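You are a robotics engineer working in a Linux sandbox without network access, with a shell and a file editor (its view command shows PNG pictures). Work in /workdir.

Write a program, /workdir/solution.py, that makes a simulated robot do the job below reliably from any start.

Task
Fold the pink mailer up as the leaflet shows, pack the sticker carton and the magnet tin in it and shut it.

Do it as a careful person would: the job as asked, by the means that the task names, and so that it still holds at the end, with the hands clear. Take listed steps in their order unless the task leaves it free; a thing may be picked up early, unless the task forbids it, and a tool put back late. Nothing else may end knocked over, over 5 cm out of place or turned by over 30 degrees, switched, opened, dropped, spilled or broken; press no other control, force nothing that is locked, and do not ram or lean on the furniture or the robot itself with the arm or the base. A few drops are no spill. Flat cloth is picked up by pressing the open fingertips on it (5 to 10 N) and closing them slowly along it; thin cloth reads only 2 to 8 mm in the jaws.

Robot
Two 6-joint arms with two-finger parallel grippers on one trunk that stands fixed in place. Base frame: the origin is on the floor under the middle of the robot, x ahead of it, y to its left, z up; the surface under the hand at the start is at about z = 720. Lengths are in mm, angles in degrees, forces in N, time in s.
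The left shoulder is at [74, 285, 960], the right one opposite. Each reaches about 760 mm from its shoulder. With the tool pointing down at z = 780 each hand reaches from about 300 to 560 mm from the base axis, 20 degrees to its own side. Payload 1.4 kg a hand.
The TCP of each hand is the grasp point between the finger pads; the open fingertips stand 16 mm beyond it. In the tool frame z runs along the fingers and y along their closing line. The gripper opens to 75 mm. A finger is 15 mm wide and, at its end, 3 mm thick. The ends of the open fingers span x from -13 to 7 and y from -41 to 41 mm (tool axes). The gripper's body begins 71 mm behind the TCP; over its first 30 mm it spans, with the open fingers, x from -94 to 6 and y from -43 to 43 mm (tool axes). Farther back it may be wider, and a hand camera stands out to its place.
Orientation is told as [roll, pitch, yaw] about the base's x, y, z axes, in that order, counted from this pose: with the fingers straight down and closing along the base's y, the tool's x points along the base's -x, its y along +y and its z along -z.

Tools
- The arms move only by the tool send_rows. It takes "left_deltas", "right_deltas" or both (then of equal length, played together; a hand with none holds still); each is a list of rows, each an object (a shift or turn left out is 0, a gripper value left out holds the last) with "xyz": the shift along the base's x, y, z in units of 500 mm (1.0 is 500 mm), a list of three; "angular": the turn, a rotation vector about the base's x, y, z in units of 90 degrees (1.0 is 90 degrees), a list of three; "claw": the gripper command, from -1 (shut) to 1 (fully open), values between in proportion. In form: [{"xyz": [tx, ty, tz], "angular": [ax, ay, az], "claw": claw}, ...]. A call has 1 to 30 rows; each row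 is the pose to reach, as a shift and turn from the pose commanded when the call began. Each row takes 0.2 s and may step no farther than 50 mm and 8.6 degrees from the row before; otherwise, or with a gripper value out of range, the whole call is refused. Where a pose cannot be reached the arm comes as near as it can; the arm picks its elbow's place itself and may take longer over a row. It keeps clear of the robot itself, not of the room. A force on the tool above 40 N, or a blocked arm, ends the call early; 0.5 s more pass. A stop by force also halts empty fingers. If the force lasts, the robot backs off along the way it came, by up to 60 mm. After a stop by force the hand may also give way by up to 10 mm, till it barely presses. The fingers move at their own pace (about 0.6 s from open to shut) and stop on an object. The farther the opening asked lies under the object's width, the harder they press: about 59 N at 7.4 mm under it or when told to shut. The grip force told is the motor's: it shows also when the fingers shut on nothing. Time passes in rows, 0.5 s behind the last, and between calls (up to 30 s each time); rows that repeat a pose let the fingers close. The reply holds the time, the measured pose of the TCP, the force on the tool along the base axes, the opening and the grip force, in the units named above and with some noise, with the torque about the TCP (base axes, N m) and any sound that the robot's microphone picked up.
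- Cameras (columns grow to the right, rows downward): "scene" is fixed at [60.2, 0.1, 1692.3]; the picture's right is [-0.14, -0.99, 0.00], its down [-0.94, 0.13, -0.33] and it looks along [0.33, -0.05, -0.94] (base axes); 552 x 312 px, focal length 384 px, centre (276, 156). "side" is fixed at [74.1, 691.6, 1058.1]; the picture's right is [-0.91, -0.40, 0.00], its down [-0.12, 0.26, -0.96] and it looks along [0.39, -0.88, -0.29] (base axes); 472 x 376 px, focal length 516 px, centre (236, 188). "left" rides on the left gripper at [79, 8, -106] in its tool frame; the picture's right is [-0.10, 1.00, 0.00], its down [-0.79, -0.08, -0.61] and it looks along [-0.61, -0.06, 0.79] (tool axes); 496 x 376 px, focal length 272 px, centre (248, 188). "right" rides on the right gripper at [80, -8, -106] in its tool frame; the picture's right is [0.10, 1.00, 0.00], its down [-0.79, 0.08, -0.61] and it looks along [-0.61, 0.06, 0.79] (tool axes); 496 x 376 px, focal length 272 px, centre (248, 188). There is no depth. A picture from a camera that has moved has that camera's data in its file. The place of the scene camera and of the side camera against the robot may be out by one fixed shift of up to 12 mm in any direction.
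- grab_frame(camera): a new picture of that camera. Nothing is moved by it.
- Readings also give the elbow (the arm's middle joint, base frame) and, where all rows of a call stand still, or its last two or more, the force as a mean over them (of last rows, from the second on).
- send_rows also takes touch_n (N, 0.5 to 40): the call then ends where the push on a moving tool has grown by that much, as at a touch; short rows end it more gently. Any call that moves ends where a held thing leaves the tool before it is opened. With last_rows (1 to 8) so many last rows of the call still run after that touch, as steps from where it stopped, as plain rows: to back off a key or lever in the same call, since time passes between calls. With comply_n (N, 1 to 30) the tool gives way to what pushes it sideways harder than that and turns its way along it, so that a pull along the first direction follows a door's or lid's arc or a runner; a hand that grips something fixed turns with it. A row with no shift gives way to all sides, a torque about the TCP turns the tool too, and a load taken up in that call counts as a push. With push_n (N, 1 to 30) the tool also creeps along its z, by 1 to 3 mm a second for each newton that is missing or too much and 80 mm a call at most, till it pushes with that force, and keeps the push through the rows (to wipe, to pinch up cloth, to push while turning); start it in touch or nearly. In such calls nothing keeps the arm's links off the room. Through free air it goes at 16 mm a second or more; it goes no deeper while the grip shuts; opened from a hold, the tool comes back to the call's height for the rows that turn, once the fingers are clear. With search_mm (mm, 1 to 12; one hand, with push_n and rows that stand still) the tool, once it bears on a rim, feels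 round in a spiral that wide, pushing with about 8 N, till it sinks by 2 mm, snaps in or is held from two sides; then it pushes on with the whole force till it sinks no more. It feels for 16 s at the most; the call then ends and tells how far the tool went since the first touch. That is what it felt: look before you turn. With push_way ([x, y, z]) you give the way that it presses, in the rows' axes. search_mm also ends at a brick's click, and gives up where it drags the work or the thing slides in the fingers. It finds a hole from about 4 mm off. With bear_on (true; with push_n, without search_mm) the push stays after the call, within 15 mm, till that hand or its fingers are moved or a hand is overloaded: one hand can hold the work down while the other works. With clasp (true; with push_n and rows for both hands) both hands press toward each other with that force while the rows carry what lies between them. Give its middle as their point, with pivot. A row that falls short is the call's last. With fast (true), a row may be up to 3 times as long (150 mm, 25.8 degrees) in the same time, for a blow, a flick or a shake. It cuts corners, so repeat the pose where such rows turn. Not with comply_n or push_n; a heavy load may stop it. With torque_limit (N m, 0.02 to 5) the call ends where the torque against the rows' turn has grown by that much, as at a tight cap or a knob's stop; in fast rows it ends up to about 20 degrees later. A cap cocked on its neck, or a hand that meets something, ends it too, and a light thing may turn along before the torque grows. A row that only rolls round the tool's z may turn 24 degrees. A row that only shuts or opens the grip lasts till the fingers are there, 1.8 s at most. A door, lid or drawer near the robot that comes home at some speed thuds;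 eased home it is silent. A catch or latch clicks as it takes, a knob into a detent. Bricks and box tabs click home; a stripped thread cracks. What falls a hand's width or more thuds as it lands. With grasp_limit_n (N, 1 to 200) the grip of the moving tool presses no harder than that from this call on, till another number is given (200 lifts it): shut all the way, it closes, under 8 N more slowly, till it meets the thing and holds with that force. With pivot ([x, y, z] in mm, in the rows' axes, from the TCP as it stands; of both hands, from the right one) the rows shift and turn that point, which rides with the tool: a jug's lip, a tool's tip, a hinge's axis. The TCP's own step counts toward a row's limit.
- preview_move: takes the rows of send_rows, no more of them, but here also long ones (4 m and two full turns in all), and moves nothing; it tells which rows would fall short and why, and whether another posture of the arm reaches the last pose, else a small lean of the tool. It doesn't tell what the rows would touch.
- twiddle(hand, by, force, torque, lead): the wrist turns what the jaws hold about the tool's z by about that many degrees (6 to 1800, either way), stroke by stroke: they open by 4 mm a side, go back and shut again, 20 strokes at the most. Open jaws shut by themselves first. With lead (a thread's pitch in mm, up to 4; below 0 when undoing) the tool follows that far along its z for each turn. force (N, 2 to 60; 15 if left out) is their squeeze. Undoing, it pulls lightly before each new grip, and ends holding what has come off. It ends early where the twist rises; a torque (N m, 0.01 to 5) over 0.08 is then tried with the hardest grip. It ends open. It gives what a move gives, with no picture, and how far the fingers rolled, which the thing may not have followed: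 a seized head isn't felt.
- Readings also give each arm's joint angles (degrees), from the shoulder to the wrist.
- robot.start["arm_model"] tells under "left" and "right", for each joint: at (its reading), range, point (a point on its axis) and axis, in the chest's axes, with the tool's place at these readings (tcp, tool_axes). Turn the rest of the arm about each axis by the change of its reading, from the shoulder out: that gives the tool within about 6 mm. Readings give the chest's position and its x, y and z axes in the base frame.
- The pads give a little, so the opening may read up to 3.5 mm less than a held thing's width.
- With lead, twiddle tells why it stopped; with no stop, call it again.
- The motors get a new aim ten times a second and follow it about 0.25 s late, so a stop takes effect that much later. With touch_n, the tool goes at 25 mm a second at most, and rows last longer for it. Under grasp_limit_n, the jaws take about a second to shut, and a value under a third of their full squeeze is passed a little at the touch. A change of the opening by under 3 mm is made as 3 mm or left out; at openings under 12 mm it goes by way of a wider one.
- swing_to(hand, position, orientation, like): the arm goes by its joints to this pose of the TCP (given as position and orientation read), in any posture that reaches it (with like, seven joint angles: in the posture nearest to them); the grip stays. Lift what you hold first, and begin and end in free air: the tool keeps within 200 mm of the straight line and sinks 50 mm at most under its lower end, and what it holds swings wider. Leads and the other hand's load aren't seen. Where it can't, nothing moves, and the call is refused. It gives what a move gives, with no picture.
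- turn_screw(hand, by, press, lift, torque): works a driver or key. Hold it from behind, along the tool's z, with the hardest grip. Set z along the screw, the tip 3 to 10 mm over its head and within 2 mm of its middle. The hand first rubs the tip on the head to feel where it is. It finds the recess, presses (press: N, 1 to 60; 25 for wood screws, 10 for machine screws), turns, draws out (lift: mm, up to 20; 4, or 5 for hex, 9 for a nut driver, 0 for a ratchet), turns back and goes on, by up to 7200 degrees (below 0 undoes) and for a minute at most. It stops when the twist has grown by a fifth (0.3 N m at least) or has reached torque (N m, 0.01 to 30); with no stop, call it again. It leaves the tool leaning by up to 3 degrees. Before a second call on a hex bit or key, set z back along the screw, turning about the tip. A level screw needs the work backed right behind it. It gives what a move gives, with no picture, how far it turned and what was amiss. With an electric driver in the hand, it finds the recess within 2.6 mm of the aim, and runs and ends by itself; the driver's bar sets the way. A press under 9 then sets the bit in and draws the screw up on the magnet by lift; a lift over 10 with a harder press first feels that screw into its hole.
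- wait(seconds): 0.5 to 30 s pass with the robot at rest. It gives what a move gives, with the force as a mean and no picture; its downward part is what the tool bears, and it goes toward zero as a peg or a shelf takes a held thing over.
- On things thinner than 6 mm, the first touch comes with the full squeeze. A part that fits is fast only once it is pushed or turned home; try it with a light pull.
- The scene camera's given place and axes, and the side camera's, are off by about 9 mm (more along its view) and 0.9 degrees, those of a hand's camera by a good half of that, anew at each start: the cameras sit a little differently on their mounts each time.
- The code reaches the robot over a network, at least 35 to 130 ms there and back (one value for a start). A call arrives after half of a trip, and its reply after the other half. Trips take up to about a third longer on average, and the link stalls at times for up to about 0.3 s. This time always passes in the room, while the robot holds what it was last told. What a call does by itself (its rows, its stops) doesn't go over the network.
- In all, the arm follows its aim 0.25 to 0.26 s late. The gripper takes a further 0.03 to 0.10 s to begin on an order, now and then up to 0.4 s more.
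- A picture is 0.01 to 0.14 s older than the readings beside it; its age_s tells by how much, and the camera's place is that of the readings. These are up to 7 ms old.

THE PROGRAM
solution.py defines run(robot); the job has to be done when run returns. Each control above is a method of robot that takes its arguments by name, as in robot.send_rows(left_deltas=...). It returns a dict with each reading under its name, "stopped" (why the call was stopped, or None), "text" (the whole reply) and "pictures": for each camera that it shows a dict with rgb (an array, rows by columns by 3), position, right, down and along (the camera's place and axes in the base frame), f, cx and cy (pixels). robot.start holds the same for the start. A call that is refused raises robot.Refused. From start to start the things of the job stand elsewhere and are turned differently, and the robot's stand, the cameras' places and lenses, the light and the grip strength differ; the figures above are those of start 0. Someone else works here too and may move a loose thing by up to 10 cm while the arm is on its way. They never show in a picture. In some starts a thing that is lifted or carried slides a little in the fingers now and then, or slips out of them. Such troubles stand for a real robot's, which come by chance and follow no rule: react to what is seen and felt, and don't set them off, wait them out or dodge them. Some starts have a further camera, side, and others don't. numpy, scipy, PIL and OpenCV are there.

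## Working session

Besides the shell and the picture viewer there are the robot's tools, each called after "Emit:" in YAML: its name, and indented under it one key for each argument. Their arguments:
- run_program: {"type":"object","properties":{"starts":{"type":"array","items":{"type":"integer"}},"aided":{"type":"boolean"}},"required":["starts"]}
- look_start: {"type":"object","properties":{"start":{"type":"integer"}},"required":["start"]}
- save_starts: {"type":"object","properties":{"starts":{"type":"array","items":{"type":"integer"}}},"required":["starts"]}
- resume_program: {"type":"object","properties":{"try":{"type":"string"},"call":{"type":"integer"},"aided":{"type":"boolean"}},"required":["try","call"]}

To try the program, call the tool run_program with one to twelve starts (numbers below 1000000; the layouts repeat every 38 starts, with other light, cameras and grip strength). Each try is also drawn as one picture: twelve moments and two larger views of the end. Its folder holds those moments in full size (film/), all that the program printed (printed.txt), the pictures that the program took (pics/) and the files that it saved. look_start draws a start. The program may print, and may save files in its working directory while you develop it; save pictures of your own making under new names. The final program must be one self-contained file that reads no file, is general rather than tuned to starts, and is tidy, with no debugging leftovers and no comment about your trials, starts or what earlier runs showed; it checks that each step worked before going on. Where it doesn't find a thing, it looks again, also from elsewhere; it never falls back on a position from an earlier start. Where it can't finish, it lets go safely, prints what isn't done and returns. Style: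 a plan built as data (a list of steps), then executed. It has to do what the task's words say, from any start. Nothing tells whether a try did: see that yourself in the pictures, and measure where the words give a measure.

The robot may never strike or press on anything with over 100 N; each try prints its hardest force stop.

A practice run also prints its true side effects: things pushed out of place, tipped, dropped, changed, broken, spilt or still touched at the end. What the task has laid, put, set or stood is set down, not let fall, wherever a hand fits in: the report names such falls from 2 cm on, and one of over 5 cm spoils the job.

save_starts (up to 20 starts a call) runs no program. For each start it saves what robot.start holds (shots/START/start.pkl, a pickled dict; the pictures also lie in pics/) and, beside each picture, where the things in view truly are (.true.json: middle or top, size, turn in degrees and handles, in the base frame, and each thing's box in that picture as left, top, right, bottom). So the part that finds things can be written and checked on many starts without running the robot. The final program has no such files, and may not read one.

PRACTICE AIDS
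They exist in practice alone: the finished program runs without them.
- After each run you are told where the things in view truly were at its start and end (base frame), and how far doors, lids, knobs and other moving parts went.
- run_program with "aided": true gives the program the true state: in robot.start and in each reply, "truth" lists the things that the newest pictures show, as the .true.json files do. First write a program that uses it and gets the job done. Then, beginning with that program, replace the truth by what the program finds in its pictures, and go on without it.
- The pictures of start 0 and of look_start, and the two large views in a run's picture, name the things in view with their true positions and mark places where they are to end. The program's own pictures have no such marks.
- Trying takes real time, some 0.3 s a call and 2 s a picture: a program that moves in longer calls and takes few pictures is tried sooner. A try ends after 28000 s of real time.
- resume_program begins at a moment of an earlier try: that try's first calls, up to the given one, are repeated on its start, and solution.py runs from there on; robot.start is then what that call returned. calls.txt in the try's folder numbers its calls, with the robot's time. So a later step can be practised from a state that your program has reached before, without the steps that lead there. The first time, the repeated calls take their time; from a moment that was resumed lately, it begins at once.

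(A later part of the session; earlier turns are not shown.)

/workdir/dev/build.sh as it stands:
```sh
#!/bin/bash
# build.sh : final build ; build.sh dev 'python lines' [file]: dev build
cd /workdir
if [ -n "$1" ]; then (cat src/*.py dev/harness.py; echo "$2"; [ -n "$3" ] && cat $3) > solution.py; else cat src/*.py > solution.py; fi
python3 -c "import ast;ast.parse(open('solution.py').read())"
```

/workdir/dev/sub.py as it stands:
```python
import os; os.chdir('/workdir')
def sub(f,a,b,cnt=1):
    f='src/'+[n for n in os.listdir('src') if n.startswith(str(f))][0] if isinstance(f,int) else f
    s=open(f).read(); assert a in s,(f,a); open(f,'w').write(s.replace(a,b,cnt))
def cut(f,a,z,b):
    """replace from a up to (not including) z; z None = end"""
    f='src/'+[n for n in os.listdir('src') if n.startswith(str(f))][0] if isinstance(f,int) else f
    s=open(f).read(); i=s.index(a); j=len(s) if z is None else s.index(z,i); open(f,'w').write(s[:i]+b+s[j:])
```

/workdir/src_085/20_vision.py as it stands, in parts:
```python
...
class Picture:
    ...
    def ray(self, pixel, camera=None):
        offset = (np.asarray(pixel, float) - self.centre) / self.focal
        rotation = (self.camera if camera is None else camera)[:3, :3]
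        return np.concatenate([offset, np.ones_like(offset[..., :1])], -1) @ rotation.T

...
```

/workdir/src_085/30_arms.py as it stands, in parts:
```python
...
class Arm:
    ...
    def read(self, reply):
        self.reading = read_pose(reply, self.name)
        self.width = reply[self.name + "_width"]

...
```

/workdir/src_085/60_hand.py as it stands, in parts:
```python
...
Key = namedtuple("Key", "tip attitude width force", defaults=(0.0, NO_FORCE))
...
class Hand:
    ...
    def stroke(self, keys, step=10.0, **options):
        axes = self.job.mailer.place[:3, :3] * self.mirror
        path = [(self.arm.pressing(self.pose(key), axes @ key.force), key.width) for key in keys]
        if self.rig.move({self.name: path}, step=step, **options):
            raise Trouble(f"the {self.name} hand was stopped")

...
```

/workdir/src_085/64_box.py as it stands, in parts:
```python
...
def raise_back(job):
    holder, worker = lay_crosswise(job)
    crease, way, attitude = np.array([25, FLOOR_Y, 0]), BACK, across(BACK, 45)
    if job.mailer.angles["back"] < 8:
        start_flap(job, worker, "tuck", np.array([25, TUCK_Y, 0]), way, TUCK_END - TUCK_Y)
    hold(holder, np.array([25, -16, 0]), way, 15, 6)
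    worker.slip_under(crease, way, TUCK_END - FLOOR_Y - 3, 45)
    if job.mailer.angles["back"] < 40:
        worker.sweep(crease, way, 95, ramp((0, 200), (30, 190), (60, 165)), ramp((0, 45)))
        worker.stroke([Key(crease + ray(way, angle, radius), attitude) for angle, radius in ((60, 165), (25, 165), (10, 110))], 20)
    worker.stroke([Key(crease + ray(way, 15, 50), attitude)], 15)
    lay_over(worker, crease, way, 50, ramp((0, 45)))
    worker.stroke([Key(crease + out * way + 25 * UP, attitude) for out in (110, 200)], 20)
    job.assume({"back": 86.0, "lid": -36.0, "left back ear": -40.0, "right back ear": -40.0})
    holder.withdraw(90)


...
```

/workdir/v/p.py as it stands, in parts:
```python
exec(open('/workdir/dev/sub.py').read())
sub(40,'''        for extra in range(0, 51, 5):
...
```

Emit:
run_program:
  starts: [331,343,344,346,347,349]
  aided: true

```text
start 331: the program ran to its end; ended at 922 s after 619 calls; force stops 1, the hardest at 40 N; side effects: none; picture: runs/090_start331/film.png
truly, at the start (base frame, mm): pink mailer middle [460.0, -35.0, 721.0], turned -48.0 degrees; sticker carton middle [495.0, 257.0, 728.0], turned -29.0 degrees; pink mailer inside top [463.0, -32.0, 723.0], turned -48.0 degrees; magnet tin middle [429.0, -382.0, 728.0], turned 173.0 degrees; pink mailer left wall top middle [355.0, 81.0, 721.0], turned to 0.0 degrees (shut 90.0, open 0.0); pink mailer left inner wall middle [334.0, 105.0, 721.0], turned to 0.0 degrees (shut 90.0, open 0.0); pink mailer left outer wall middle [378.0, 56.0, 721.0], turned to -0.0 degrees (shut 90.0, open 0.0); pink mailer left front ear middle [320.0, -7.0, 721.0], turned to -0.0 degrees (shut 90.0, open 0.0); pink mailer right front ear middle [474.0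, -177.0, 721.0], turned to -0.0 degrees (shut 90.0, open 0.0); pink mailer left back ear middle [446.0, 107.0, 721.0], turned to 0.0 degrees (shut 90.0, open 0.0); pink mailer front wall middle [397.0, -92.0, 721.0], turned to 0.0 degrees (shut 90.0, open 0.0); pink mailer right outer wall middle [543.0, -126.0, 721.0], turned to -0.0 degrees (shut 90.0, open 0.0); pink mailer right wall top middle [565.0, -150.0, 721.0], turned to 0.0 degrees (shut 90.0, open 0.0); pink mailer left lid wing middle [517.0, 157.0, 721.0], turned to 0.0 degrees (shut 90.0, open 0.0); pink mailer back wall middle [524.0, 23.0, 721.0], turned to -0.0 degrees (shut 90.0, open 0.0); pink mailer right inner wall middle [586.0, -174.0, 721.0], turned to 0.0 degrees (shut 90.0, open 0.0)
truly, at the end (base frame, mm): pink mailer middle [402.0, 4.0, 721.0], turned -104.0 degrees; sticker carton middle [434.0, 381.0, 728.0], turned -1.0 degrees; pink mailer inside top [406.0, 3.0, 723.0], turned -104.0 degrees; magnet tin middle [429.0, -382.0, 728.0], turned 173.0 degrees; pink mailer right lid wing middle [449.0, -91.0, 839.0], turned to 92.9 degrees (shut 90.0, open 0.0); pink mailer left wall top middle [424.0, 91.0, 781.0], turned to 89.0 degrees (shut 90.0, open 0.0); pink mailer right wall top middle [381.0, -84.0, 780.0], turned to 93.6 degrees (shut 90.0, open 0.0); pink mailer left lid wing middle [488.0, 66.0, 839.0], turned to 92.4 degrees (shut 90.0, open 0.0); pink mailer left front ear middle [393.0, 99.0, 750.0], turned to 89.5 degrees (shut 90.0, open 0.0); pink mailer left outer wall middle [425.0, 95.0, 751.0], turned to 89.5 degrees (shut 90.0, open 0.0); pink mailer left inner wall middle [423.0, 88.0, 752.0], turned to 90.3 degrees (shut 90.0, open 0.0); pink mailer right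 outer wall middle [380.0, -87.0, 751.0], turned to 89.5 degrees (shut 90.0, open 0.0); pink mailer right front ear middle [350.0, -76.0, 750.0], turned to 89.5 degrees (shut 90.0, open 0.0); pink mailer right inner wall middle [382.0, -80.0, 751.0], turned to 85.7 degrees (shut 90.0, open 0.0); pink mailer tuck flap middle [506.0, -22.0, 897.0], turned to 53.4 degrees (shut 90.0, open 0.0); pink mailer right back ear middle [411.0, -91.0, 750.0], turned to 89.5 degrees (shut 90.0, open 0.0)
truly, parts that move: pink mailer left wall top turns from 90 (shut) to 0 (open) degrees: 0 at the start, 0 to 98.9 on the way, 89 at the end; pink mailer left inner wall turns from 90 (shut) to 0 (open) degrees: 0 at the start, 0 to 105.3 on the way, 90.3 at the end; pink mailer left outer wall turns from 90 (shut) to 0 (open) degrees: -0 at the start, -0 to 90.4 on the way, 89.5 at the end; pink mailer left front ear turns from 90 (shut) to 0 (open) degrees: -0 at the start, -78.9 to 172 on the way, 89.5 at the end; pink mailer right front ear turns from 90 (shut) to 0 (open) degrees: -0 at the start, -78.9 to 166.8 on the way, 89.5 at the end; pink mailer left back ear turns from 90 (shut) to 0 (open) degrees: 0 at the start, -76.2 to 153.4 on the way, 89.5 at the end; pink mailer front wall turns from 90 (shut) to 0 (open) degrees: 0 at the start, 0 to 161.5 on the way, 90.2 at the end; pink mailer right outer wall turns from 90 (shut) to 0 (open) degrees: -0 at the start, -0 to 90.4 on the way, 89.5 at the end
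3@55 raise the front wall: ok x2 Trying to raise the front wall: the right hand was stopped
6@271 fold the left ears in: ok x2 
end 11 (406,3,-104) err(4,-1,-0) front=90 back=90 lid=-33 tuck=55 lo=90 lt=90 li=90 lfe=90 lbe=90 lw=92 ro=90 rt=90 ri=90[86] rfe=90 rbe=90 rw=93 real 1505s

start 343: the program ran to its end; ended at 898 s after 634 calls; force stops 0; side effects: none; picture: runs/090_start343/film.png
truly, at the start (base frame, mm): pink mailer middle [293.0, -98.0, 721.0], turned -81.0 degrees; sticker carton middle [384.0, 206.0, 728.0], turned -19.0 degrees; pink mailer inside top [297.0, -97.0, 723.0], turned -81.0 degrees; magnet tin middle [385.0, -393.0, 728.0], turned 109.0 degrees; pink mailer left outer wall middle [273.0, 23.0, 721.0], turned to -0.0 degrees (shut 90.0, open 0.0); pink mailer left wall top middle [268.0, 56.0, 721.0], turned to 0.0 degrees (shut 90.0, open 0.0); pink mailer left inner wall middle [263.0, 88.0, 721.0], turned to 0.0 degrees (shut 90.0, open 0.0); pink mailer left back ear middle [358.0, 29.0, 721.0], turned to 0.0 degrees (shut 90.0, open 0.0); pink mailer left front ear middle [191.0, 2.0, 721.0], turned to -0.0 degrees (shut 90.0, open 0.0); pink mailer back wall middle [378.0, -84.0, 721.0], turned to -0.0 degrees (shut 90.0, open 0.0); pink mailer left lid wing middle [446.0, 32.0, 721.0], turned to 0.0 degrees (shut 90.0, open 0.0); pink mailer front wall middle [209.0, -112.0, 721.0], turned to 0.0 degrees (shut 90.0, open 0.0); pink mailer lid middle [461.0, -71.0, 721.0], turned to -0.0 degrees (shut 90.0, open 0.0); pink mailer right wall top middle [318.0, -252.0, 721.0], turned to 0.0 degrees (shut 90.0, open 0.0); pink mailer right inner wall middle [323.0, -284.0, 721.0], turned to 0.0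 degrees (shut 90.0, open 0.0); pink mailer right outer wall middle [313.0, -219.0, 721.0], turned to -0.0 degrees (shut 90.0, open 0.0)
truly, at the end (base frame, mm): pink mailer middle [412.0, 5.0, 721.0], turned -103.0 degrees; sticker carton middle [399.0, 387.0, 728.0], turned 1.0 degrees; pink mailer inside top [416.0, 4.0, 723.0], turned -103.0 degrees; magnet tin middle [385.0, -393.0, 728.0], turned 109.0 degrees; pink mailer right lid wing middle [462.0, -91.0, 839.0], turned to 91.2 degrees (shut 90.0, open 0.0); pink mailer left wall top middle [433.0, 93.0, 781.0], turned to 88.5 degrees (shut 90.0, open 0.0); pink mailer right wall top middle [391.0, -83.0, 780.0], turned to 93.4 degrees (shut 90.0, open 0.0); pink mailer left lid wing middle [500.0, 67.0, 839.0], turned to 93.0 degrees (shut 90.0, open 0.0); pink mailer left front ear middle [402.0, 100.0, 749.0], turned to 89.5 degrees (shut 90.0, open 0.0); pink mailer left inner wall middle [432.0, 89.0, 752.0], turned to 90.8 degrees (shut 90.0, open 0.0); pink mailer left outer wall middle [434.0, 96.0, 751.0], turned to 89.5 degrees (shut 90.0, open 0.0); pink mailer right outer wall middle [390.0, -86.0, 751.0], turned to 89.5 degrees (shut 90.0, open 0.0); pink mailer right front ear middle [360.0, -75.0, 749.0], turned to 89.5 degrees (shut 90.0, open 0.0); pink mailer right inner wall middle [392.0, -79.0, 751.0], turned to 85.9 degrees (shut 90.0, open 0.0); pink mailer right back ear middle [422.0, -90.0, 750.0], turned to 89.5 degrees (shut 90.0, open 0.0); pink mailer front wall middle [357.0, 18.0, 751.0], turned to 90.4 degrees (shut 90.0, open 0.0)
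truly, parts that move: pink mailer left outer wall turns from 90 (shut) to 0 (open) degrees: -0 at the start, -0 to 90.4 on the way, 89.5 at the end; pink mailer left wall top turns from 90 (shut) to 0 (open) degrees: 0 at the start, 0 to 99.4 on the way, 88.5 at the end; pink mailer left inner wall turns from 90 (shut) to 0 (open) degrees: 0 at the start, 0 to 106.6 on the way, 90.8 at the end; pink mailer left back ear turns from 90 (shut) to 0 (open) degrees: 0 at the start, -75.4 to 160.6 on the way, 89.5 at the end; pink mailer left front ear turns from 90 (shut) to 0 (open) degrees: -0 at the start, -78.9 to 166.7 on the way, 89.5 at the end; pink mailer back wall turns from 90 (shut) to 0 (open) degrees: -0 at the start, -0 to 160.3 on the way, 90 at the end; pink mailer left lid wing turns from 90 (shut) to 0 (open) degrees: 0 at the start, -0.1 to 171.4 on the way, 93 at the end; pink mailer front wall turns from 90 (shut) to 0 (open) degrees: 0 at the start, 0 to 161.6 on the way, 90.4 at the end
end 11 (411,3,-104) err(-1,-2,-1) front=90 back=90 lid=-36 tuck=68 lo=90 lt=90 li=90 lfe=90 lbe=90 lw=94 ro=90 rt=90 ri=90[86] rfe=90 rbe=90 rw=91 real 1527s

start 344: the program ran to its end; ended at 972 s after 657 calls; force stops 0; side effects: none; picture: runs/090_start344/film.png
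truly, at the start (base frame, mm): pink mailer middle [404.0, -142.0, 721.0], turned -93.0 degrees; sticker carton middle [511.0, 222.0, 728.0], turned 3.0 degrees; pink mailer inside top [408.0, -142.0, 723.0], turned -93.0 degrees; magnet tin middle [519.0, -375.0, 728.0], turned -101.0 degrees; pink mailer right inner wall middle [395.0, -329.0, 721.0], turned to 0.0 degrees (shut 90.0, open 0.0); pink mailer right front ear middle [314.0, -253.0, 721.0], turned to -0.0 degrees (shut 90.0, open 0.0); pink mailer right wall top middle [397.0, -297.0, 721.0], turned to 0.0 degrees (shut 90.0, open 0.0); pink mailer right outer wall middle [398.0, -264.0, 721.0], turned to -0.0 degrees (shut 90.0, open 0.0)
truly, at the end (base frame, mm): pink mailer middle [410.0, 2.0, 721.0], turned -103.0 degrees; sticker carton middle [443.0, 384.0, 728.0], turned 1.0 degrees; pink mailer inside top [413.0, 1.0, 723.0], turned -103.0 degrees; magnet tin middle [519.0, -375.0, 728.0], turned -101.0 degrees; pink mailer right lid wing middle [458.0, -93.0, 839.0], turned to 90.1 degrees (shut 90.0, open 0.0); pink mailer left wall top middle [430.0, 90.0, 780.0], turned to 92.0 degrees (shut 90.0, open 0.0); pink mailer right wall top middle [389.0, -85.0, 781.0], turned to 89.4 degrees (shut 90.0, open 0.0); pink mailer left lid wing middle [496.0, 65.0, 839.0], turned to 92.1 degrees (shut 90.0, open 0.0); pink mailer left front ear middle [400.0, 97.0, 749.0], turned to 89.5 degrees (shut 90.0, open 0.0); pink mailer left outer wall middle [431.0, 93.0, 751.0], turned to 89.5 degrees (shut 90.0, open 0.0); pink mailer left inner wall middle [429.0, 86.0, 751.0], turned to 87.3 degrees (shut 90.0, open 0.0); pink mailer right outer wall middle [388.0, -89.0, 751.0], turned to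 89.5 degrees (shut 90.0, open 0.0); pink mailer right inner wall middle [390.0, -82.0, 752.0], turned to 89.9 degrees (shut 90.0, open 0.0); pink mailer right front ear middle [358.0, -78.0, 749.0], turned to 89.5 degrees (shut 90.0, open 0.0); pink mailer tuck flap middle [514.0, -22.0, 895.0], turned to 56.2 degrees (shut 90.0, open 0.0); pink mailer right back ear middle [419.0, -93.0, 749.0], turned to 89.5 degrees (shut 90.0, open 0.0)
truly, parts that move: pink mailer right inner wall turns from 90 (shut) to 0 (open) degrees: 0 at the start, 0 to 109.2 on the way, 89.9 at the end; pink mailer right front ear turns from 90 (shut) to 0 (open) degrees: -0 at the start, -76.8 to 172 on the way, 89.5 at the end; pink mailer right wall top turns from 90 (shut) to 0 (open) degrees: 0 at the start, 0 to 98.6 on the way, 89.4 at the end; pink mailer right outer wall turns from 90 (shut) to 0 (open) degrees: -0 at the start, -0 to 90.4 on the way, 89.5 at the end; pink mailer left inner wall turns from 90 (shut) to 0 (open) degrees: 0 at the start, 0 to 101.7 on the way, 87.3 at the end; pink mailer left wall top turns from 90 (shut) to 0 (open) degrees: 0 at the start, -0.1 to 99.3 on the way, 92 at the end; pink mailer right back ear turns from 90 (shut) to 0 (open) degrees: 0 at the start, -78.9 to 162.5 on the way, 89.5 at the end; pink mailer front wall turns from 90 (shut) to 0 (open) degrees: 0 at the start, 0 to 160.8 on the way, 90.9 at the end
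0@1 find the blank and the leaflet: ok x2 Trying to find the blank and the leaflet: the blank was moved
end 11 (411,1,-104) err(1,-1,-1) front=90 back=90 lid=-33 tuck=58 lo=90 lt=90 li=90 lfe=90 lbe=90 lw=91 ro=90 rt=90 ri=90 rfe=90 rbe=90 rw=90 real 1567s

start 346: the program ran to its end; ended at 907 s after 648 calls; force stops 0; side effects: none; picture: runs/090_start346/film.png
truly, at the start (base frame, mm): pink mailer middle [465.0, -100.0, 721.0], turned -89.0 degrees; sticker carton middle [568.0, 277.0, 728.0], turned 136.0 degrees; pink mailer inside top [469.0, -100.0, 723.0], turned -89.0 degrees; magnet tin middle [574.0, -318.0, 728.0], turned 6.0 degrees; pink mailer right inner wall middle [469.0, -288.0, 721.0], turned to 0.0 degrees (shut 90.0, open 0.0); pink mailer right wall top middle [468.0, -256.0, 721.0], turned to 0.0 degrees (shut 90.0, open 0.0); pink mailer right front ear middle [383.0, -217.0, 721.0], turned to -0.0 degrees (shut 90.0, open 0.0); pink mailer right outer wall middle [468.0, -223.0, 721.0], turned to -0.0 degrees (shut 90.0, open 0.0)
truly, at the end (base frame, mm): pink mailer middle [412.0, -2.0, 721.0], turned -104.0 degrees; sticker carton middle [441.0, 383.0, 728.0], turned 180.0 degrees; pink mailer inside top [416.0, -3.0, 723.0], turned -104.0 degrees; magnet tin middle [442.0, -387.0, 728.0], turned 8.0 degrees; pink mailer right lid wing middle [460.0, -98.0, 839.0], turned to 92.5 degrees (shut 90.0, open 0.0); pink mailer right wall top middle [390.0, -90.0, 780.0], turned to 90.6 degrees (shut 90.0, open 0.0); pink mailer left wall top middle [433.0, 85.0, 781.0], turned to 89.9 degrees (shut 90.0, open 0.0); pink mailer left lid wing middle [499.0, 59.0, 839.0], turned to 92.7 degrees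 (shut 90.0, open 0.0); pink mailer left front ear middle [403.0, 93.0, 749.0], turned to 89.5 degrees (shut 90.0, open 0.0); pink mailer right outer wall middle [389.0, -93.0, 751.0], turned to 89.5 degrees (shut 90.0, open 0.0); pink mailer right inner wall middle [391.0, -86.0, 751.0], turned to 88.7 degrees (shut 90.0, open 0.0); pink mailer right front ear middle [360.0, -82.0, 749.0], turned to 89.5 degrees (shut 90.0, open 0.0); pink mailer left outer wall middle [434.0, 88.0, 751.0], turned to 89.5 degrees (shut 90.0, open 0.0); pink mailer left inner wall middle [433.0, 81.0, 752.0], turned to 89.4 degrees (shut 90.0, open 0.0); pink mailer tuck flap middle [514.0, -28.0, 895.0], turned to 60.9 degrees (shut 90.0, open 0.0); pink mailer right back ear middle [421.0, -97.0, 750.0], turned to 89.5 degrees (shut 90.0, open 0.0)
truly, parts that move: pink mailer right inner wall turns from 90 (shut) to 0 (open) degrees: 0 at the start, 0 to 108 on the way, 88.7 at the end; pink mailer right wall top turns from 90 (shut) to 0 (open) degrees: 0 at the start, 0 to 99.5 on the way, 90.6 at the end; pink mailer right front ear turns from 90 (shut) to 0 (open) degrees: -0 at the start, -78.9 to 169.8 on the way, 89.5 at the end; pink mailer right outer wall turns from 90 (shut) to 0 (open) degrees: -0 at the start, -0 to 90.4 on the way, 89.5 at the end; pink mailer left inner wall turns from 90 (shut) to 0 (open) degrees: 0 at the start, 0 to 106 on the way, 89.4 at the end; pink mailer left wall top turns from 90 (shut) to 0 (open) degrees: 0 at the start, 0 to 99.2 on the way, 89.9 at the end; pink mailer left front ear turns from 90 (shut) to 0 (open) degrees: -0 at the start, -78.9 to 171.9 on the way, 89.5 at the end; pink mailer front wall turns from 90 (shut) to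 0 (open) degrees: 0 at the start, 0 to 161.4 on the way, 90.4 at the end
1@29 put the carton out of the way: ok x2 Trying to put the carton out of the way: the carton has been moved
end 11 (412,-1,-104) err(0,1,0) front=90 back=90 lid=-34 tuck=63 lo=90 lt=90 li=90 lfe=90 lbe=90 lw=92 ro=90 rt=90 ri=90 rfe=90 rbe=90 rw=93 real 1505s

start 347: the program ran to its end; ended at 852 s after 582 calls; force stops 0; side effects: none; picture: runs/090_start347/film.png
truly, at the start (base frame, mm): pink mailer middle [362.0, -28.0, 721.0], turned -56.0 degrees; sticker carton middle [366.0, 275.0, 728.0], turned 169.0 degrees; pink mailer inside top [365.0, -26.0, 723.0], turned -56.0 degrees; magnet tin middle [394.0, -364.0, 728.0], turned -164.0 degrees; pink mailer right front ear middle [355.0, -171.0, 721.0], turned to -0.0 degrees (shut 90.0, open 0.0); pink mailer right outer wall middle [430.0, -131.0, 721.0], turned to -0.0 degrees (shut 90.0, open 0.0); pink mailer right wall top middle [448.0, -158.0, 721.0], turned to 0.0 degrees (shut 90.0, open 0.0); pink mailer right inner wall middle [466.0, -185.0, 721.0], turned to 0.0 degrees (shut 90.0, open 0.0); pink mailer front wall middle [291.0, -76.0, 721.0], turned to 0.0 degrees (shut 90.0, open 0.0); pink mailer right back ear middle [496.0, -77.0, 721.0], turned to 0.0 degrees (shut 90.0, open 0.0); pink mailer left outer wall middle [294.0, 74.0, 721.0], turned to -0.0 degrees (shut 90.0, open 0.0); pink mailer back wall middle [434.0, 19.0, 721.0], turned to -0.0 degrees (shut 90.0, open 0.0); pink mailer left front ear middle [228.0, 20.0, 721.0], turned to -0.0 degrees (shut 90.0, open 0.0); pink mailer left wall top middle [276.0, 101.0, 721.0], turned to 0.0 degrees (shut 90.0, open 0.0);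 pink mailer left inner wall middle [258.0, 128.0, 721.0], turned to 0.0 degrees (shut 90.0, open 0.0); pink mailer left back ear middle [369.0, 114.0, 721.0], turned to 0.0 degrees (shut 90.0, open 0.0)
truly, at the end (base frame, mm): pink mailer middle [414.0, -3.0, 721.0], turned -103.0 degrees; sticker carton middle [436.0, 381.0, 728.0], turned -179.0 degrees; pink mailer inside top [418.0, -4.0, 723.0], turned -103.0 degrees; magnet tin middle [394.0, -364.0, 728.0], turned -164.0 degrees; pink mailer right lid wing middle [461.0, -95.0, 839.0], turned to 99.5 degrees (shut 90.0, open 0.0); pink mailer right wall top middle [394.0, -91.0, 780.0], turned to 93.2 degrees (shut 90.0, open 0.0); pink mailer left wall top middle [435.0, 85.0, 781.0], turned to 89.6 degrees (shut 90.0, open 0.0); pink mailer left lid wing middle [497.0, 61.0, 839.0], turned to 92.2 degrees (shut 90.0, open 0.0); pink mailer left front ear middle [404.0, 92.0, 749.0], turned to 89.5 degrees (shut 90.0, open 0.0); pink mailer right outer wall middle [393.0, -94.0, 751.0], turned to 89.5 degrees (shut 90.0, open 0.0); pink mailer right front ear middle [363.0, -84.0, 749.0], turned to 89.5 degrees (shut 90.0, open 0.0); pink mailer right inner wall middle [395.0, -87.0, 751.0], turned to 86.1 degrees (shut 90.0, open 0.0); pink mailer left outer wall middle [435.0, 88.0, 751.0], turned to 89.5 degrees (shut 90.0, open 0.0); pink mailer left inner wall middle [434.0, 81.0, 752.0], turned to 89.7 degrees (shut 90.0, open 0.0); pink mailer right back ear middle [424.0, -98.0, 749.0], turned to 89.5 degrees (shut 90.0, open 0.0); pink mailer tuck flap middle [516.0, -27.0, 899.0], turned to 50.3 degrees (shut 90.0, open 0.0)
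truly, parts that move: pink mailer right front ear turns from 90 (shut) to 0 (open) degrees: -0 at the start, -78.8 to 170.6 on the way, 89.5 at the end; pink mailer right outer wall turns from 90 (shut) to 0 (open) degrees: -0 at the start, -0 to 90.4 on the way, 89.5 at the end; pink mailer right wall top turns from 90 (shut) to 0 (open) degrees: 0 at the start, 0 to 98.2 on the way, 93.2 at the end; pink mailer right inner wall turns from 90 (shut) to 0 (open) degrees: 0 at the start, 0 to 109.7 on the way, 86.1 at the end; pink mailer front wall turns from 90 (shut) to 0 (open) degrees: 0 at the start, 0 to 161.2 on the way, 90.7 at the end; pink mailer right back ear turns from 90 (shut) to 0 (open) degrees: 0 at the start, -78.5 to 161.9 on the way, 89.5 at the end; pink mailer left outer wall turns from 90 (shut) to 0 (open) degrees: -0 at the start, -0 to 90.4 on the way, 89.5 at the end; pink mailer back wall turns from 90 (shut) to 0 (open) degrees: -0 at the start, -0 to 161.2 on the way, 90.6 at the end
end 11 (416,0,-104) err(2,3,-1) front=90 back=90 lid=-31 tuck=52 lo=90 lt=90 li=90 lfe=90 lbe=90 lw=93 ro=90 rt=90 ri=90 rfe=90 rbe=90 rw=99 real 1500s

start 349: the program ran to its end; ended at 1133 s after 774 calls; force stops 0; side effects: none; picture: runs/090_start349/film.png
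truly, at the start (base frame, mm): pink mailer middle [372.0, 89.0, 721.0], turned -128.0 degrees; sticker carton middle [451.0, 390.0, 728.0], turned -57.0 degrees; pink mailer inside top [375.0, 87.0, 723.0], turned -128.0 degrees; magnet tin middle [468.0, -251.0, 728.0], turned 146.0 degrees; pink mailer right back ear middle [368.0, -53.0, 721.0], turned to 0.0 degrees (shut 90.0, open 0.0); pink mailer right wall top middle [276.0, -33.0, 721.0], turned to 0.0 degrees (shut 90.0, open 0.0); pink mailer right outer wall middle [296.0, -7.0, 721.0], turned to -0.0 degrees (shut 90.0, open 0.0); pink mailer right inner wall middle [256.0, -59.0, 721.0], turned to 0.0 degrees (shut 90.0, open 0.0); pink mailer right lid wing middle [443.0, -98.0, 721.0], turned to 0.0 degrees (shut 90.0, open 0.0); pink mailer left front ear middle [376.0, 232.0, 721.0], turned to -0.0 degrees (shut 90.0, open 0.0); pink mailer right front ear middle [234.0, 51.0, 721.0], turned to -0.0 degrees (shut 90.0, open 0.0); pink mailer back wall middle [440.0, 36.0, 721.0], turned to -0.0 degrees (shut 90.0, open 0.0); pink mailer front wall middle [304.0, 142.0, 721.0], turned to 0.0 degrees (shut 90.0, open 0.0); pink mailer lid middle [506.0, -16.0, 721.0], turned to -0.0 degrees (shut 90.0, open 0.0); pink mailer left outer wall middle [448.0, 186.0, 721.0], turned to -0.0 degrees (shut 90.0, open 0.0); pink mailer left wall top middle [468.0, 212.0, 721.0], turned to 0.0 degrees (shut 90.0, open 0.0)
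truly, at the end (base frame, mm): pink mailer middle [414.0, 3.0, 721.0], turned -104.0 degrees; sticker carton middle [451.0, 390.0, 728.0], turned -57.0 degrees; pink mailer inside top [417.0, 2.0, 723.0], turned -104.0 degrees; magnet tin middle [443.0, -379.0, 728.0], turned 146.0 degrees; pink mailer right lid wing middle [459.0, -91.0, 839.0], turned to 92.6 degrees (shut 90.0, open 0.0); pink mailer right wall top middle [392.0, -85.0, 781.0], turned to 87.6 degrees (shut 90.0, open 0.0); pink mailer left wall top middle [435.0, 91.0, 780.0], turned to 93.6 degrees (shut 90.0, open 0.0); pink mailer left lid wing middle [497.0, 63.0, 839.0], turned to 100.0 degrees (shut 90.0, open 0.0); pink mailer left front ear middle [405.0, 98.0, 749.0], turned to 89.5 degrees (shut 90.0, open 0.0); pink mailer tuck flap middle [513.0, -21.0, 898.0], turned to 55.5 degrees (shut 90.0, open 0.0); pink mailer right outer wall middle [391.0, -88.0, 751.0], turned to 89.5 degrees (shut 90.0, open 0.0); pink mailer right inner wall middle [393.0, -81.0, 752.0], turned to 91.7 degrees (shut 90.0, open 0.0); pink mailer right front ear middle [362.0, -77.0, 749.0], turned to 89.5 degrees (shut 90.0, open 0.0); pink mailer left outer wall middle [436.0, 94.0, 751.0], turned to 89.6 degrees (shut 90.0, open 0.0); pink mailer left inner wall middle [434.0, 87.0, 751.0], turned to 85.7 degrees (shut 90.0, open 0.0); pink mailer right back ear middle [423.0, -92.0, 749.0], turned to 89.5 degrees (shut 90.0, open 0.0)
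truly, parts that move: pink mailer right back ear turns from 90 (shut) to 0 (open) degrees: 0 at the start, -27.7 to 159.5 on the way, 89.5 at the end; pink mailer right wall top turns from 90 (shut) to 0 (open) degrees: 0 at the start, 0 to 94.6 on the way, 87.6 at the end; pink mailer right outer wall turns from 90 (shut) to 0 (open) degrees: -0 at the start, -0 to 90.4 on the way, 89.5 at the end; pink mailer right inner wall turns from 90 (shut) to 0 (open) degrees: 0 at the start, 0 to 109.8 on the way, 91.7 at the end; pink mailer right lid wing turns from 90 (shut) to 0 (open) degrees: 0 at the start, -0.6 to 170.9 on the way, 92.6 at the end; pink mailer left front ear turns from 90 (shut) to 0 (open) degrees: -0 at the start, -78.9 to 170.1 on the way, 89.5 at the end; pink mailer right front ear turns from 90 (shut) to 0 (open) degrees: -0 at the start, -78.9 to 166.7 on the way, 89.5 at the end; pink mailer back wall turns from 90 (shut) to 0 (open) degrees: -0 at the start, -0 to 146.3 on the way, 90.4 at the end
6@280 fold the left ears in: ok x3 
7@366 fold and lock the right side: ok x2 Trying to fold and lock the right side: the right side stays flat
end 11 (415,0,-104) err(1,-3,0) front=90 back=90 lid=-31 tuck=58 lo=90 lt=90 li=90[86] lfe=90 lbe=90 lw=99 ro=90 rt=90 ri=90 rfe=90 rbe=90 rw=93 real 1820s
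```

```bash
cd /workdir && cp final_085.py solution.py && python3 dev/wings.py 090; grep -c "leant\|stopped" runs/090*/log.txt
```

```text
l 6
   out  111.. 117 ( 113) along   39..  43 (  42) depth   21..  27 (  24) wing   59..  59 (  59) lid  -37.. -36 ( -36)
   out   86..  91 (  88) along   41..  45 (  43) depth   31..  34 (  32) wing   78..  82 (  81) lid  -38.. -34 ( -36)
   out   71..  77 (  73) along   42..  47 (  45) depth   30..  36 (  33) wing  101.. 109 ( 104) lid  -38.. -34 ( -36)
   out   58..  63 (  60) along   42..  47 (  45) depth   30..  34 (  32) wing  117.. 131 ( 124) lid  -38.. -34 ( -36)
   out   45..  49 (  48) along   42..  48 (  45) depth   26..  36 (  33) wing  132.. 141 ( 138) lid  -44.. -34 ( -39)
   out   36..  40 (  39) along   44..  49 (  46) depth   17..  29 (  27) wing  148.. 151 ( 150) lid  -42.. -31 ( -36)
   out   35..  40 (  37) along   46..  50 (  47) depth   -1..  14 (  10) wing  171.. 172 ( 172) lid  -37.. -28 ( -34)
r 6
   out  112.. 121 ( 117) along   42..  49 (  42) depth   22..  25 (  23) wing   58..  60 (  58) lid  -35.. -31 ( -33)
   out   87..  93 (  90) along   44..  47 (  46) depth   32..  37 (  33) wing   78..  82 (  80) lid  -35.. -31 ( -33)
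   out   71..  78 (  76) along   45..  50 (  46) depth   33..  36 (  34) wing  101.. 105 ( 104) lid  -35.. -31 ( -33)
   out   58..  66 (  63) along   46..  51 (  48) depth   31..  35 (  33) wing  120.. 124 ( 122) lid  -36.. -31 ( -35)
   out   48..  53 (  50) along   46..  51 (  48) depth   28..  37 (  32) wing  134.. 138 ( 136) lid  -39.. -30 ( -36)
   out   37..  43 (  40) along   48..  51 (  48) depth   23..  30 (  26) wing  149.. 151 ( 150) lid  -37.. -27 ( -34)
   out   36..  42 (  39) along   49..  52 (  50) depth    8..  13 (  10) wing  170.. 172 ( 171) lid  -33.. -23 ( -32)
runs/090_start331/log.txt:3
runs/090_start343/log.txt:0
runs/090_start344/log.txt:0
runs/090_start346/log.txt:0
runs/090_start347/log.txt:0
runs/090_start349/log.txt:0
```

```bash
cd /workdir && grep "leant\|stopped" runs/090_start331/log.txt | cut -c1-220; echo; grep -E "^STEP|^####|LOOK|PRINT" runs/090_start349/log.txt | awk '/raise the back wall try 1/,/STEP 7/' | cut -c1-170
```

```text
   [118] stopped: stopped in row 4 (right hand): the force on the tool passed its limit  before [0.2, 1.0, -0.3] [-1.9, -4.1, 26.6] after [-0.7, -0.1, 0.4] [2.2, 1.4, -0.6]
PRINT Trying to raise the front wall: the right hand was stopped
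STEP 3 @55 raise the front wall: ok x2 (414,-31,-4) err(2,-2,-0) front=93 lfe=-45 rfe=-41 Trying to raise the front wall: the right hand was stopped

#### raise the back wall try 1
[175] LOOK share 0.86 n 841 1s (408,34,-178) err(-0,-2,-0) front=93 tuck=14 lfe=-42 rfe=-44
[230] LOOK share 0.83 n 884 2s (409,69,-174) err(-1,-0,0) front=90 back=80 lid=-38 tuck=13 lfe=-42 lbe=-12 rfe=-42 rbe=-12
STEP 4 @158 raise the back wall: ok x1 (409,69,-174) err(-1,-0,0) front=90 back=80 lid=-38 tuck=13 lfe=-42 lbe=-12 rfe=-42 rbe=-12 
#### fold the right ears in try 1
[246] LOOK share 0.90 n 950 1s (410,-2,-90) err(1,-4,-0) front=87 back=74 lid=-40 tuck=14 lfe=-43 lbe=-12 rfe=-42 rbe=-12
[279] LOOK share 0.87 n 921 3s (410,-1,-90) err(1,-3,-0) front=85 back=69 lid=-40 tuck=14 lfe=-43 lbe=-12 rfe=85 rbe=82
STEP 5 @231 fold the right ears in: ok x1 (410,-1,-90) err(1,-3,-0) front=85 back=69 lid=-40 tuck=14 lfe=-43 lbe=-12 rfe=85 rbe=82 
#### fold the left ears in try 1
[311] LOOK share 0.88 n 919 3s (412,-3,-92) err(1,-3,0) front=87 back=61 lid=-41 tuck=12 lfe=86 lbe=76 rfe=84 rbe=82
#### fold the left ears in try 2
[330] LOOK share 0.88 n 932 3s (416,-6,-95) err(1,-3,0) front=87 back=59 lid=-41 tuck=13 lfe=86 lbe=79 rfe=84 rbe=82
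#### fold the left ears in try 3
[347] LOOK share 0.86 n 934 1s (411,0,-91) err(1,-2,0) front=88 back=60 lid=-40 tuck=12 lfe=86 lbe=79 rfe=84 rbe=82
[365] LOOK share 0.88 n 977 3s (415,-3,-93) err(1,-2,-0) front=87 back=56 lid=-40 tuck=19[14] lfe=86 lbe=81 rfe=84 rbe=82
STEP 6 @280 fold the left ears in: ok x3 (415,-3,-93) err(1,-2,-0) front=87 back=56 lid=-40 tuck=19[14] lfe=86 lbe=81 rfe=84 rbe=82 
#### fold and lock the right side try 1
[381] LOOK share 0.86 n 939 1s (411,0,-91) err(2,-2,0) front=88 back=57 lid=-40 tuck=12 lfe=86 lbe=81 rfe=84 rbe=82
[390] LOOK share 0.79 n 408 0s (402,8,-102) err(-0,-4,-0) front=89 back=79 lid=-42 tuck=16 lfe=86 lbe=81[95] rfe=84 rbe=81
[399] LOOK share 0.83 n 404 1s (405,7,-106) err(1,-3,-0) front=89 back=91 lid=-41 tuck=15 lfe=94[87] lbe=81[86] rfe=84 rbe=82
[408] LOOK share 0.76 n 355 1s (405,7,-110) err(-0,-3,0) front=87 back=90 lid=-41 tuck=16 lfe=95[87] lbe=81 rfe=83 rbe=82
[430] LOOK share 0.82 n 440 1s (406,6,-110) err(1,-4,-0) front=89 back=90 lid=-39 tuck=13 lfe=94[87] lbe=81 ro=3 rt=1[8] ri=15 rfe=84 rbe=83
[442] LOOK share 0.82 n 444 1s (405,7,-110) err(0,-2,0) front=89 back=90 lid=-40 tuck=14 lfe=94[87] lbe=81 ro=3 rt=8 ri=15 rfe=84 rbe=83
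[454] LOOK share 0.80 n 437 1s (405,6,-110) err(1,-3,0) front=89 back=90 lid=-40 tuck=14 lfe=93[87] lbe=81 ro=4 rt=4[9] ri=15 rfe=84 rbe=83
[466] LOOK share 0.81 n 444 0s (405,6,-110) err(1,-3,-0) front=90 back=90 lid=-39 tuck=13 lfe=91[87] lbe=81 ro=5 rt=6[10] ri=15 rfe=84 rbe=83
PRINT Trying to fold and lock the right side: the right side stays flat
[478] LOOK share 0.78 n 861 4s (404,4,-110) err(0,-3,0) front=88 back=76 lid=-41 tuck=13 lfe=86 lbe=82 ro=5 rt=7 ri=17 rfe=84 rbe=83
#### fold and lock the right side try 2
[496] LOOK share 0.86 n 912 1s (410,-1,-90) err(1,-3,-0) front=88 back=74 lid=-42 tuck=15 lfe=86 lbe=81 ro=4 rt=4[10] ri=25[16] rfe=84 rbe=82
[504] LOOK share 0.84 n 474 1s (409,-3,-94) err(-2,-3,0) front=88 back=86 lid=-41 tuck=16 lfe=85 lbe=81 ro=5 rt=-6[10] ri=35[16] rfe=83 rbe=82
[516] LOOK share 0.83 n 513 1s (412,-3,-94) err(2,-3,-1) front=87 back=85 lid=-41 tuck=15 lfe=85 lbe=81[85] ro=25 rt=11 ri=21 rfe=83 rbe=82
[552] LOOK share 0.82 n 908 1s (412,-5,-93) err(1,-3,-0) front=87 back=88 lid=-44 tuck=16 lfe=85 lbe=81 ro=89 rt=105[81] ri=75[98] rfe=82[90] rbe=90
[564] LOOK share 0.82 n 895 1s (411,-6,-93) err(0,-4,-0) front=88 back=88 lid=-44 tuck=16 lfe=85 lbe=81 ro=90 rt=90 ri=90 rfe=90 rbe=90
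STEP 7 @366 fold and lock the right side: ok x2 (411,-6,-93) err(0,-4,-0) front=88 back=88 lid=-44 tuck=16 lfe=85 lbe=81 ro=90 rt=90 ri=90 rfe=90 rbe=90 Trying to fold an
```

```bash
cd /workdir && awk '/^\[175\]/,/^\[230\]/' runs/090_start349/log.txt | cut -c1-130 | tail -42; echo; for f in runs/08[2346]*/log.txt runs/090*/log.txt; do grep "^STEP 4 " $f | grep -o "back=[0-9]*\(\[[0-9]*\]\)\?\|lbe=-[0-9]*" | tr '\n' ' '; echo -n "| "; done
```

```text
  185 sweep r(24,239,78.9) w0 F(-0,-3,0) | back=11 lid=13
  186 sweep r(25,205,112.1) w0 F(-0,-2,1) | back=25 lid=15 tuck=22
  187 sweep r(25,164,139.3) w0 F(0,-2,0) | back=42 tuck=19
  188 sweep r(27,120,153.6) w0 F(-0,-1,1) | back=59 tuck=16
  189 sweep r(27,81,163.1) w0 F(-0,-1,0) | back=73 lid=13
  190 sweep r(26,40,166.4) w0 F(-0,-2,-0) | back=88
  191 raise_back r(20,190,29.4) w0 F(-2,-14,-11) | back=9 lid=20 tuck=43 y=40
  192 raise_back r(26,103,12.8) w0 F(-0,1,2) | back=34 lid=18 tuck=18 y=69 yaw=-174
  193 sweep r(26,97,26.0) w0 F(-0,1,1) | back=36
  194 sweep r(26,88,35.8) w0 F(-0,0,1) | back=41
  195 sweep r(27,79,43.8) w0 F(-0,-0,0) | back=46
  196 sweep r(27,68,48.2) w0 F(-0,-1,-0) | back=50
  197 sweep r(27,60,48.1) w0 F(-0,-3,-0) | back=56 lid=14
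  198 sweep r(27,49,51.1) w0 F(-0,-4,-1) | back=67
  199 sweep r(28,33,55.2) w0 F(-1,-5,-3) | back=83
  200 sweep r(29,20,55.2) w0 F(-1,-7,-6) | back=95 lid=-3 tuck=15
  201 sweep r(29,7,51.0) w0 F(-1,-6,-9) | back=108 lid=-21 tuck=12
  202 sweep r(29,2,42.9) w0 F(-1,-6,-11) | back=117 lid=-33 tuck=10
  203 sweep r(28,2,33.7) w0 F(-1,-6,-13) | back=123 lid=-40
  204 sweep r(29,-2,30.7) w0 F(-1,-5,-14) | back=129 lid=-48
  205 sweep r(29,-3,29.2) w0 F(-1,-6,-16) | back=131 lid=-51 tuck=12
  206 sweep r(29,-5,27.2) w0 F(-1,-5,-17) | back=135 lid=-57
  207 sweep r(29,-6,25.9) w0 F(-1,-5,-18) | rbe=-3 back=136 lid=-60 lbe=-3
  208 sweep r(29,-6,24.5) w0 F(-1,-4,-19) | rbe=-6 back=138 lid=-62 lbe=-6
  209 sweep r(29,-7,23.2) w0 F(-1,-4,-20) | rbe=-10 back=140 lid=-64 lbe=-10
  210 sweep r(29,-8,22.0) w0 F(-1,-4,-20) | rbe=-14 back=142 lid=-67 lbe=-14
  211 sweep r(29,-9,21.5) w0 F(-1,-3,-21) | rbe=-17 lid=-69 lbe=-17
  212 sweep r(29,-9,20.8) w0 F(-1,-3,-21) | rbe=-19 back=144 lbe=-19
  213 sweep r(29,-9,20.2) w0 F(-1,-3,-21) | lid=-70
  214 sweep r(29,-9,20.0) w0 F(-1,-3,-21) | rbe=-22 lbe=-22
  215 sweep r(29,-9,19.6) w0 F(-1,-3,-21) | rbe=-24 back=145 lbe=-24
  216 sweep r(29,-9,19.8) w0 F(-1,-2,-20) | lid=-72
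  217 sweep r(29,-9,19.5) w0 F(-1,-2,-20) | rbe=-26 lbe=-26
  218 sweep r(29,-10,19.5) w0 F(-1,-2,-19) | 
  219 sweep r(29,-9,19.7) w0 F(-1,-2,-19) | 
  220 sweep r(29,-9,19.5) w0 F(-1,-2,-19) | 
  221 sweep r(29,-9,19.7) w0 F(-1,-2,-18) | 
  222 sweep r(28,-9,19.3) w0 F(-1,-2,-18) | rbe=-28 lbe=-28
  223 lay_over r(24,78,37.9) w0 F(0,1,1) | rbe=-12 back=82 lid=-39
  224 raise_back r(23,256,27.3) w0 F(0,-0,-1) | back=81 lbe=-12
  225 withdraw l(25,-53,83.2) w0 F(-0,-1,2) | 
[230] LOOK share 0.83 n 884 2s (409,69,-174) err(-1,-0,0) front=90 back=80 lid=-38 tuck=13 lfe=-42 lbe=-12 rfe=-42 rbe=-12

back=88 lbe=-40 | back=87 lbe=-40 | back=87 lbe=-39 | back=87 lbe=-41 | back=89 lbe=-41 | back=85 lbe=-39 | back=84 lbe=-38 | back=88 lbe=-42 | back=83 lbe=-21 | back=89 lbe=-43 | back=87 lbe=-41 | back=86 lbe=-41 | back=86 lbe=-40 | back=86 lbe=-39 | back=85 lbe=-39 | back=86 lbe=-38 | | back=86 lbe=-39 | back=88 lbe=-42 | back=89 lbe=-43 | back=85 lbe=-39 | back=86 lbe=-40 | back=85 lbe=-39 | back=83 lbe=-34 | back=85 lbe=-39 | back=83 lbe=-37 | back=88 lbe=-41 | back=87 lbe=-39 | back=87 lbe=-40 | back=80 lbe=-12 | 
```

```bash
cd /workdir && for f in runs/08[2346]*/log.txt runs/090*/log.txt; do echo -n "${f:5:3}/${f:14:3} "; awk '/#### raise the back wall try 1/,/STEP 4/' $f | grep -B1 -A1 -m1 " raise_back " | sed 's/ w0//; s/^ *[0-9]* //; s/raise_back //; s/sweep //; s/back=/b/; s/lid=/l/; s/tuck=/t/; s/ | / /' | tr '\n' '>' | cut -c1-175; echo; done | grep -v '^$'
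```

```text
082/200 r(25,35,169.5) F(-0,-2,-1) b92 l10>r(22,167,22.7) F(0,-2,-2) b39 l1>r(24,107,14.5) F(-0,-1,-1) b52>
082/201 r(28,38,166.9) F(-0,-2,-1) b91 l10>r(26,165,21.5) F(-0,-1,-1) b39 l1>r(27,107,14.5) F(-0,-2,-1) b53>
082/202 r(24,34,169.7) F(0,-2,-1) b92>r(24,165,20.9) F(0,-0,-0) b39 l1>r(26,105,13.1) F(-0,0,-0) b51>
082/203 l(-27,43,166.9) F(0,-2,-1) b89 l10>l(-23,166,22.0) F(-0,-1,-1) b38 l1>l(-25,107,14.4) F(0,-1,-1) b52>
082/204 r(27,34,167.8) F(-0,-2,-1) b90>r(23,166,21.3) F(0,-1,-1) b39 l4>r(24,105,16.1) F(0,-1,-1) b51 t17>
082/205 r(28,37,167.3) F(-0,-1,-0) b88>r(22,166,19.7) F(0,-1,-0) b38 l3>r(23,104,16.1) F(0,-1,-1) b52>
082/206 r(25,37,172.4) F(-0,-3,-2) b88>r(22,186,29.6) F(-2,-14,-12) b4 l29 t43 y=38>r(23,108,14.0) F(-0,-2,-2) b42 l17 t19 y=40>
082/207 r(25,36,167.2) F(0,-1,-0) b91>r(23,164,20.3) F(0,0,-0) b39 l1>r(25,106,14.5) F(0,-1,-1) b53>
082/208 l(-27,41,165.0) F(0,-2,-1) b88>l(-24,187,29.2) F(2,-12,-10) b-0 l35 t38>l(-30,102,13.9) F(1,1,1) b35 l19 t18 y=-67 yaw=-5>
082/209 l(-27,36,167.9) F(0,-1,-1) b92 l10>l(-24,167,20.6) F(-0,-1,-0) b39 l1>l(-24,107,15.8) F(0,-2,-1) b53>
082/210 r(26,35,168.7) F(-0,-2,-1) b92 l10>r(24,166,21.4) F(-0,-1,-1) b39 l1>r(25,106,15.7) F(-0,-2,-1) b52>
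082/226 r(27,38,166.6) F(-0,-2,-1) b89>r(24,165,20.5) F(0,-1,-1) b38 l3>r(24,106,13.8) F(-0,-1,-1) b51>
083/240 r(25,34,169.2) F(0,-2,-1) b92>r(25,166,21.0) F(-0,-1,-1) b40 l1 t18>r(27,107,14.7) F(-0,-1,-1) b52>
083/241 l(-26,45,165.6) F(0,-2,-0) b86>l(-23,165,21.6) F(0,-1,-1) b36 l5>l(-25,106,14.2) F(0,-1,-1) b50>
083/243 r(27,39,168.1) F(-0,-2,-1) b90 l10>r(23,164,22.7) F(0,-0,-1) b39 l1>r(23,105,16.1) F(0,-1,-1) b54>
083/252 l(-26,43,167.4) F(0,-2,-1) b85 l16>l(-26,166,21.3) F(0,-1,-1) b36 l6>l(-27,106,14.1) F(0,-1,-1) b49>
083/259 
083/264 r(27,35,166.8) F(-0,-1,-0) l10 b92>r(23,165,22.2) F(0,-1,-1) l1 b39>r(26,106,14.7) F(-0,-1,-1) b52>
084/259 l(-27,38,166.9) F(0,-1,-0) b92 l10>l(-25,165,22.7) F(0,-1,-1) b40 l1>l(-26,106,15.4) F(0,-1,-1) b54 t18>
084/271 l(-25,40,170.1) F(0,-2,-1) b87>l(-23,167,20.3) F(-0,-1,-1) b37 l4>l(-24,106,14.4) F(-0,-1,-1) b50>
084/277 r(27,40,169.7) F(-0,-2,-0) b88>r(25,164,21.0) F(0,-0,-1) l3 b38>r(28,107,13.4) F(-0,-2,-1) t16 b50>
084/278 r(25,36,168.2) F(0,-1,-1) b90>r(23,167,21.2) F(0,-1,-1) t16 l3 b38>r(24,106,15.7) F(0,-1,-1) b51>
084/297 l(-26,40,173.3) F(0,-2,-2) b86>l(-24,165,22.6) F(-0,-1,-1) b37 l4>l(-26,107,16.3) F(0,-2,-2) b51>
086/331 l(-27,41,168.6) F(0,-1,-1) b87>l(-24,166,20.9) F(-0,-1,-1) b37 l5>l(-24,106,15.6) F(0,-2,-2) b52>
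090/331 l(-27,43,166.9) F(0,-2,-1) b86>l(-24,165,22.2) F(0,-1,-1) b38 l4>l(-24,106,15.4) F(0,-1,-1) b52>
090/343 l(-26,46,169.2) F(0,-2,-1) b82>l(-23,166,20.6) F(-0,-2,-1) b34 l8>l(-27,107,12.8) F(0,-1,-1) b48>
090/344 r(25,36,167.4) F(-0,-2,-0) b89>r(24,165,20.1) F(0,-0,-0) b38 l4>r(26,107,14.0) F(-0,-1,-1) b50>
090/346 l(-28,42,165.2) F(0,-2,-0) b88>l(-24,165,22.6) F(0,-1,-1) b37 l3>l(-24,106,14.7) F(-0,-0,-1) b52>
090/347 l(-26,33,167.2) F(0,-1,-0) b92>l(-23,165,23.1) F(0,-1,-2) b39 l1>l(-24,106,14.9) F(0,-1,-1) b53>
090/349 r(26,40,166.4) F(-0,-2,-0) b88>r(20,190,29.4) F(-2,-14,-11) b9 l20 t43 y=40>r(26,103,12.8) F(-0,1,2) b34 l18 t18 y=69 yaw=-174>
```

```bash
cd /workdir && python3 - <<'E'
exec(open('dev/sub.py').read())
sub(64,"""        worker.stroke([Key(crease + ray(way, angle, radius), attitude) for angle, radius in ((60, 165), (25, 165), (10, 110))], 20)""",
"""        worker.stroke([Key(crease + ray(way, angle, radius), attitude)
                       for angle, radius in ((60, 168), (28, 180), (7, 178), (10, 110))], 20)""")
E
dev/build.sh dev 'CHEAT=False; UNTIL=5'
```

```text
(no output)
```

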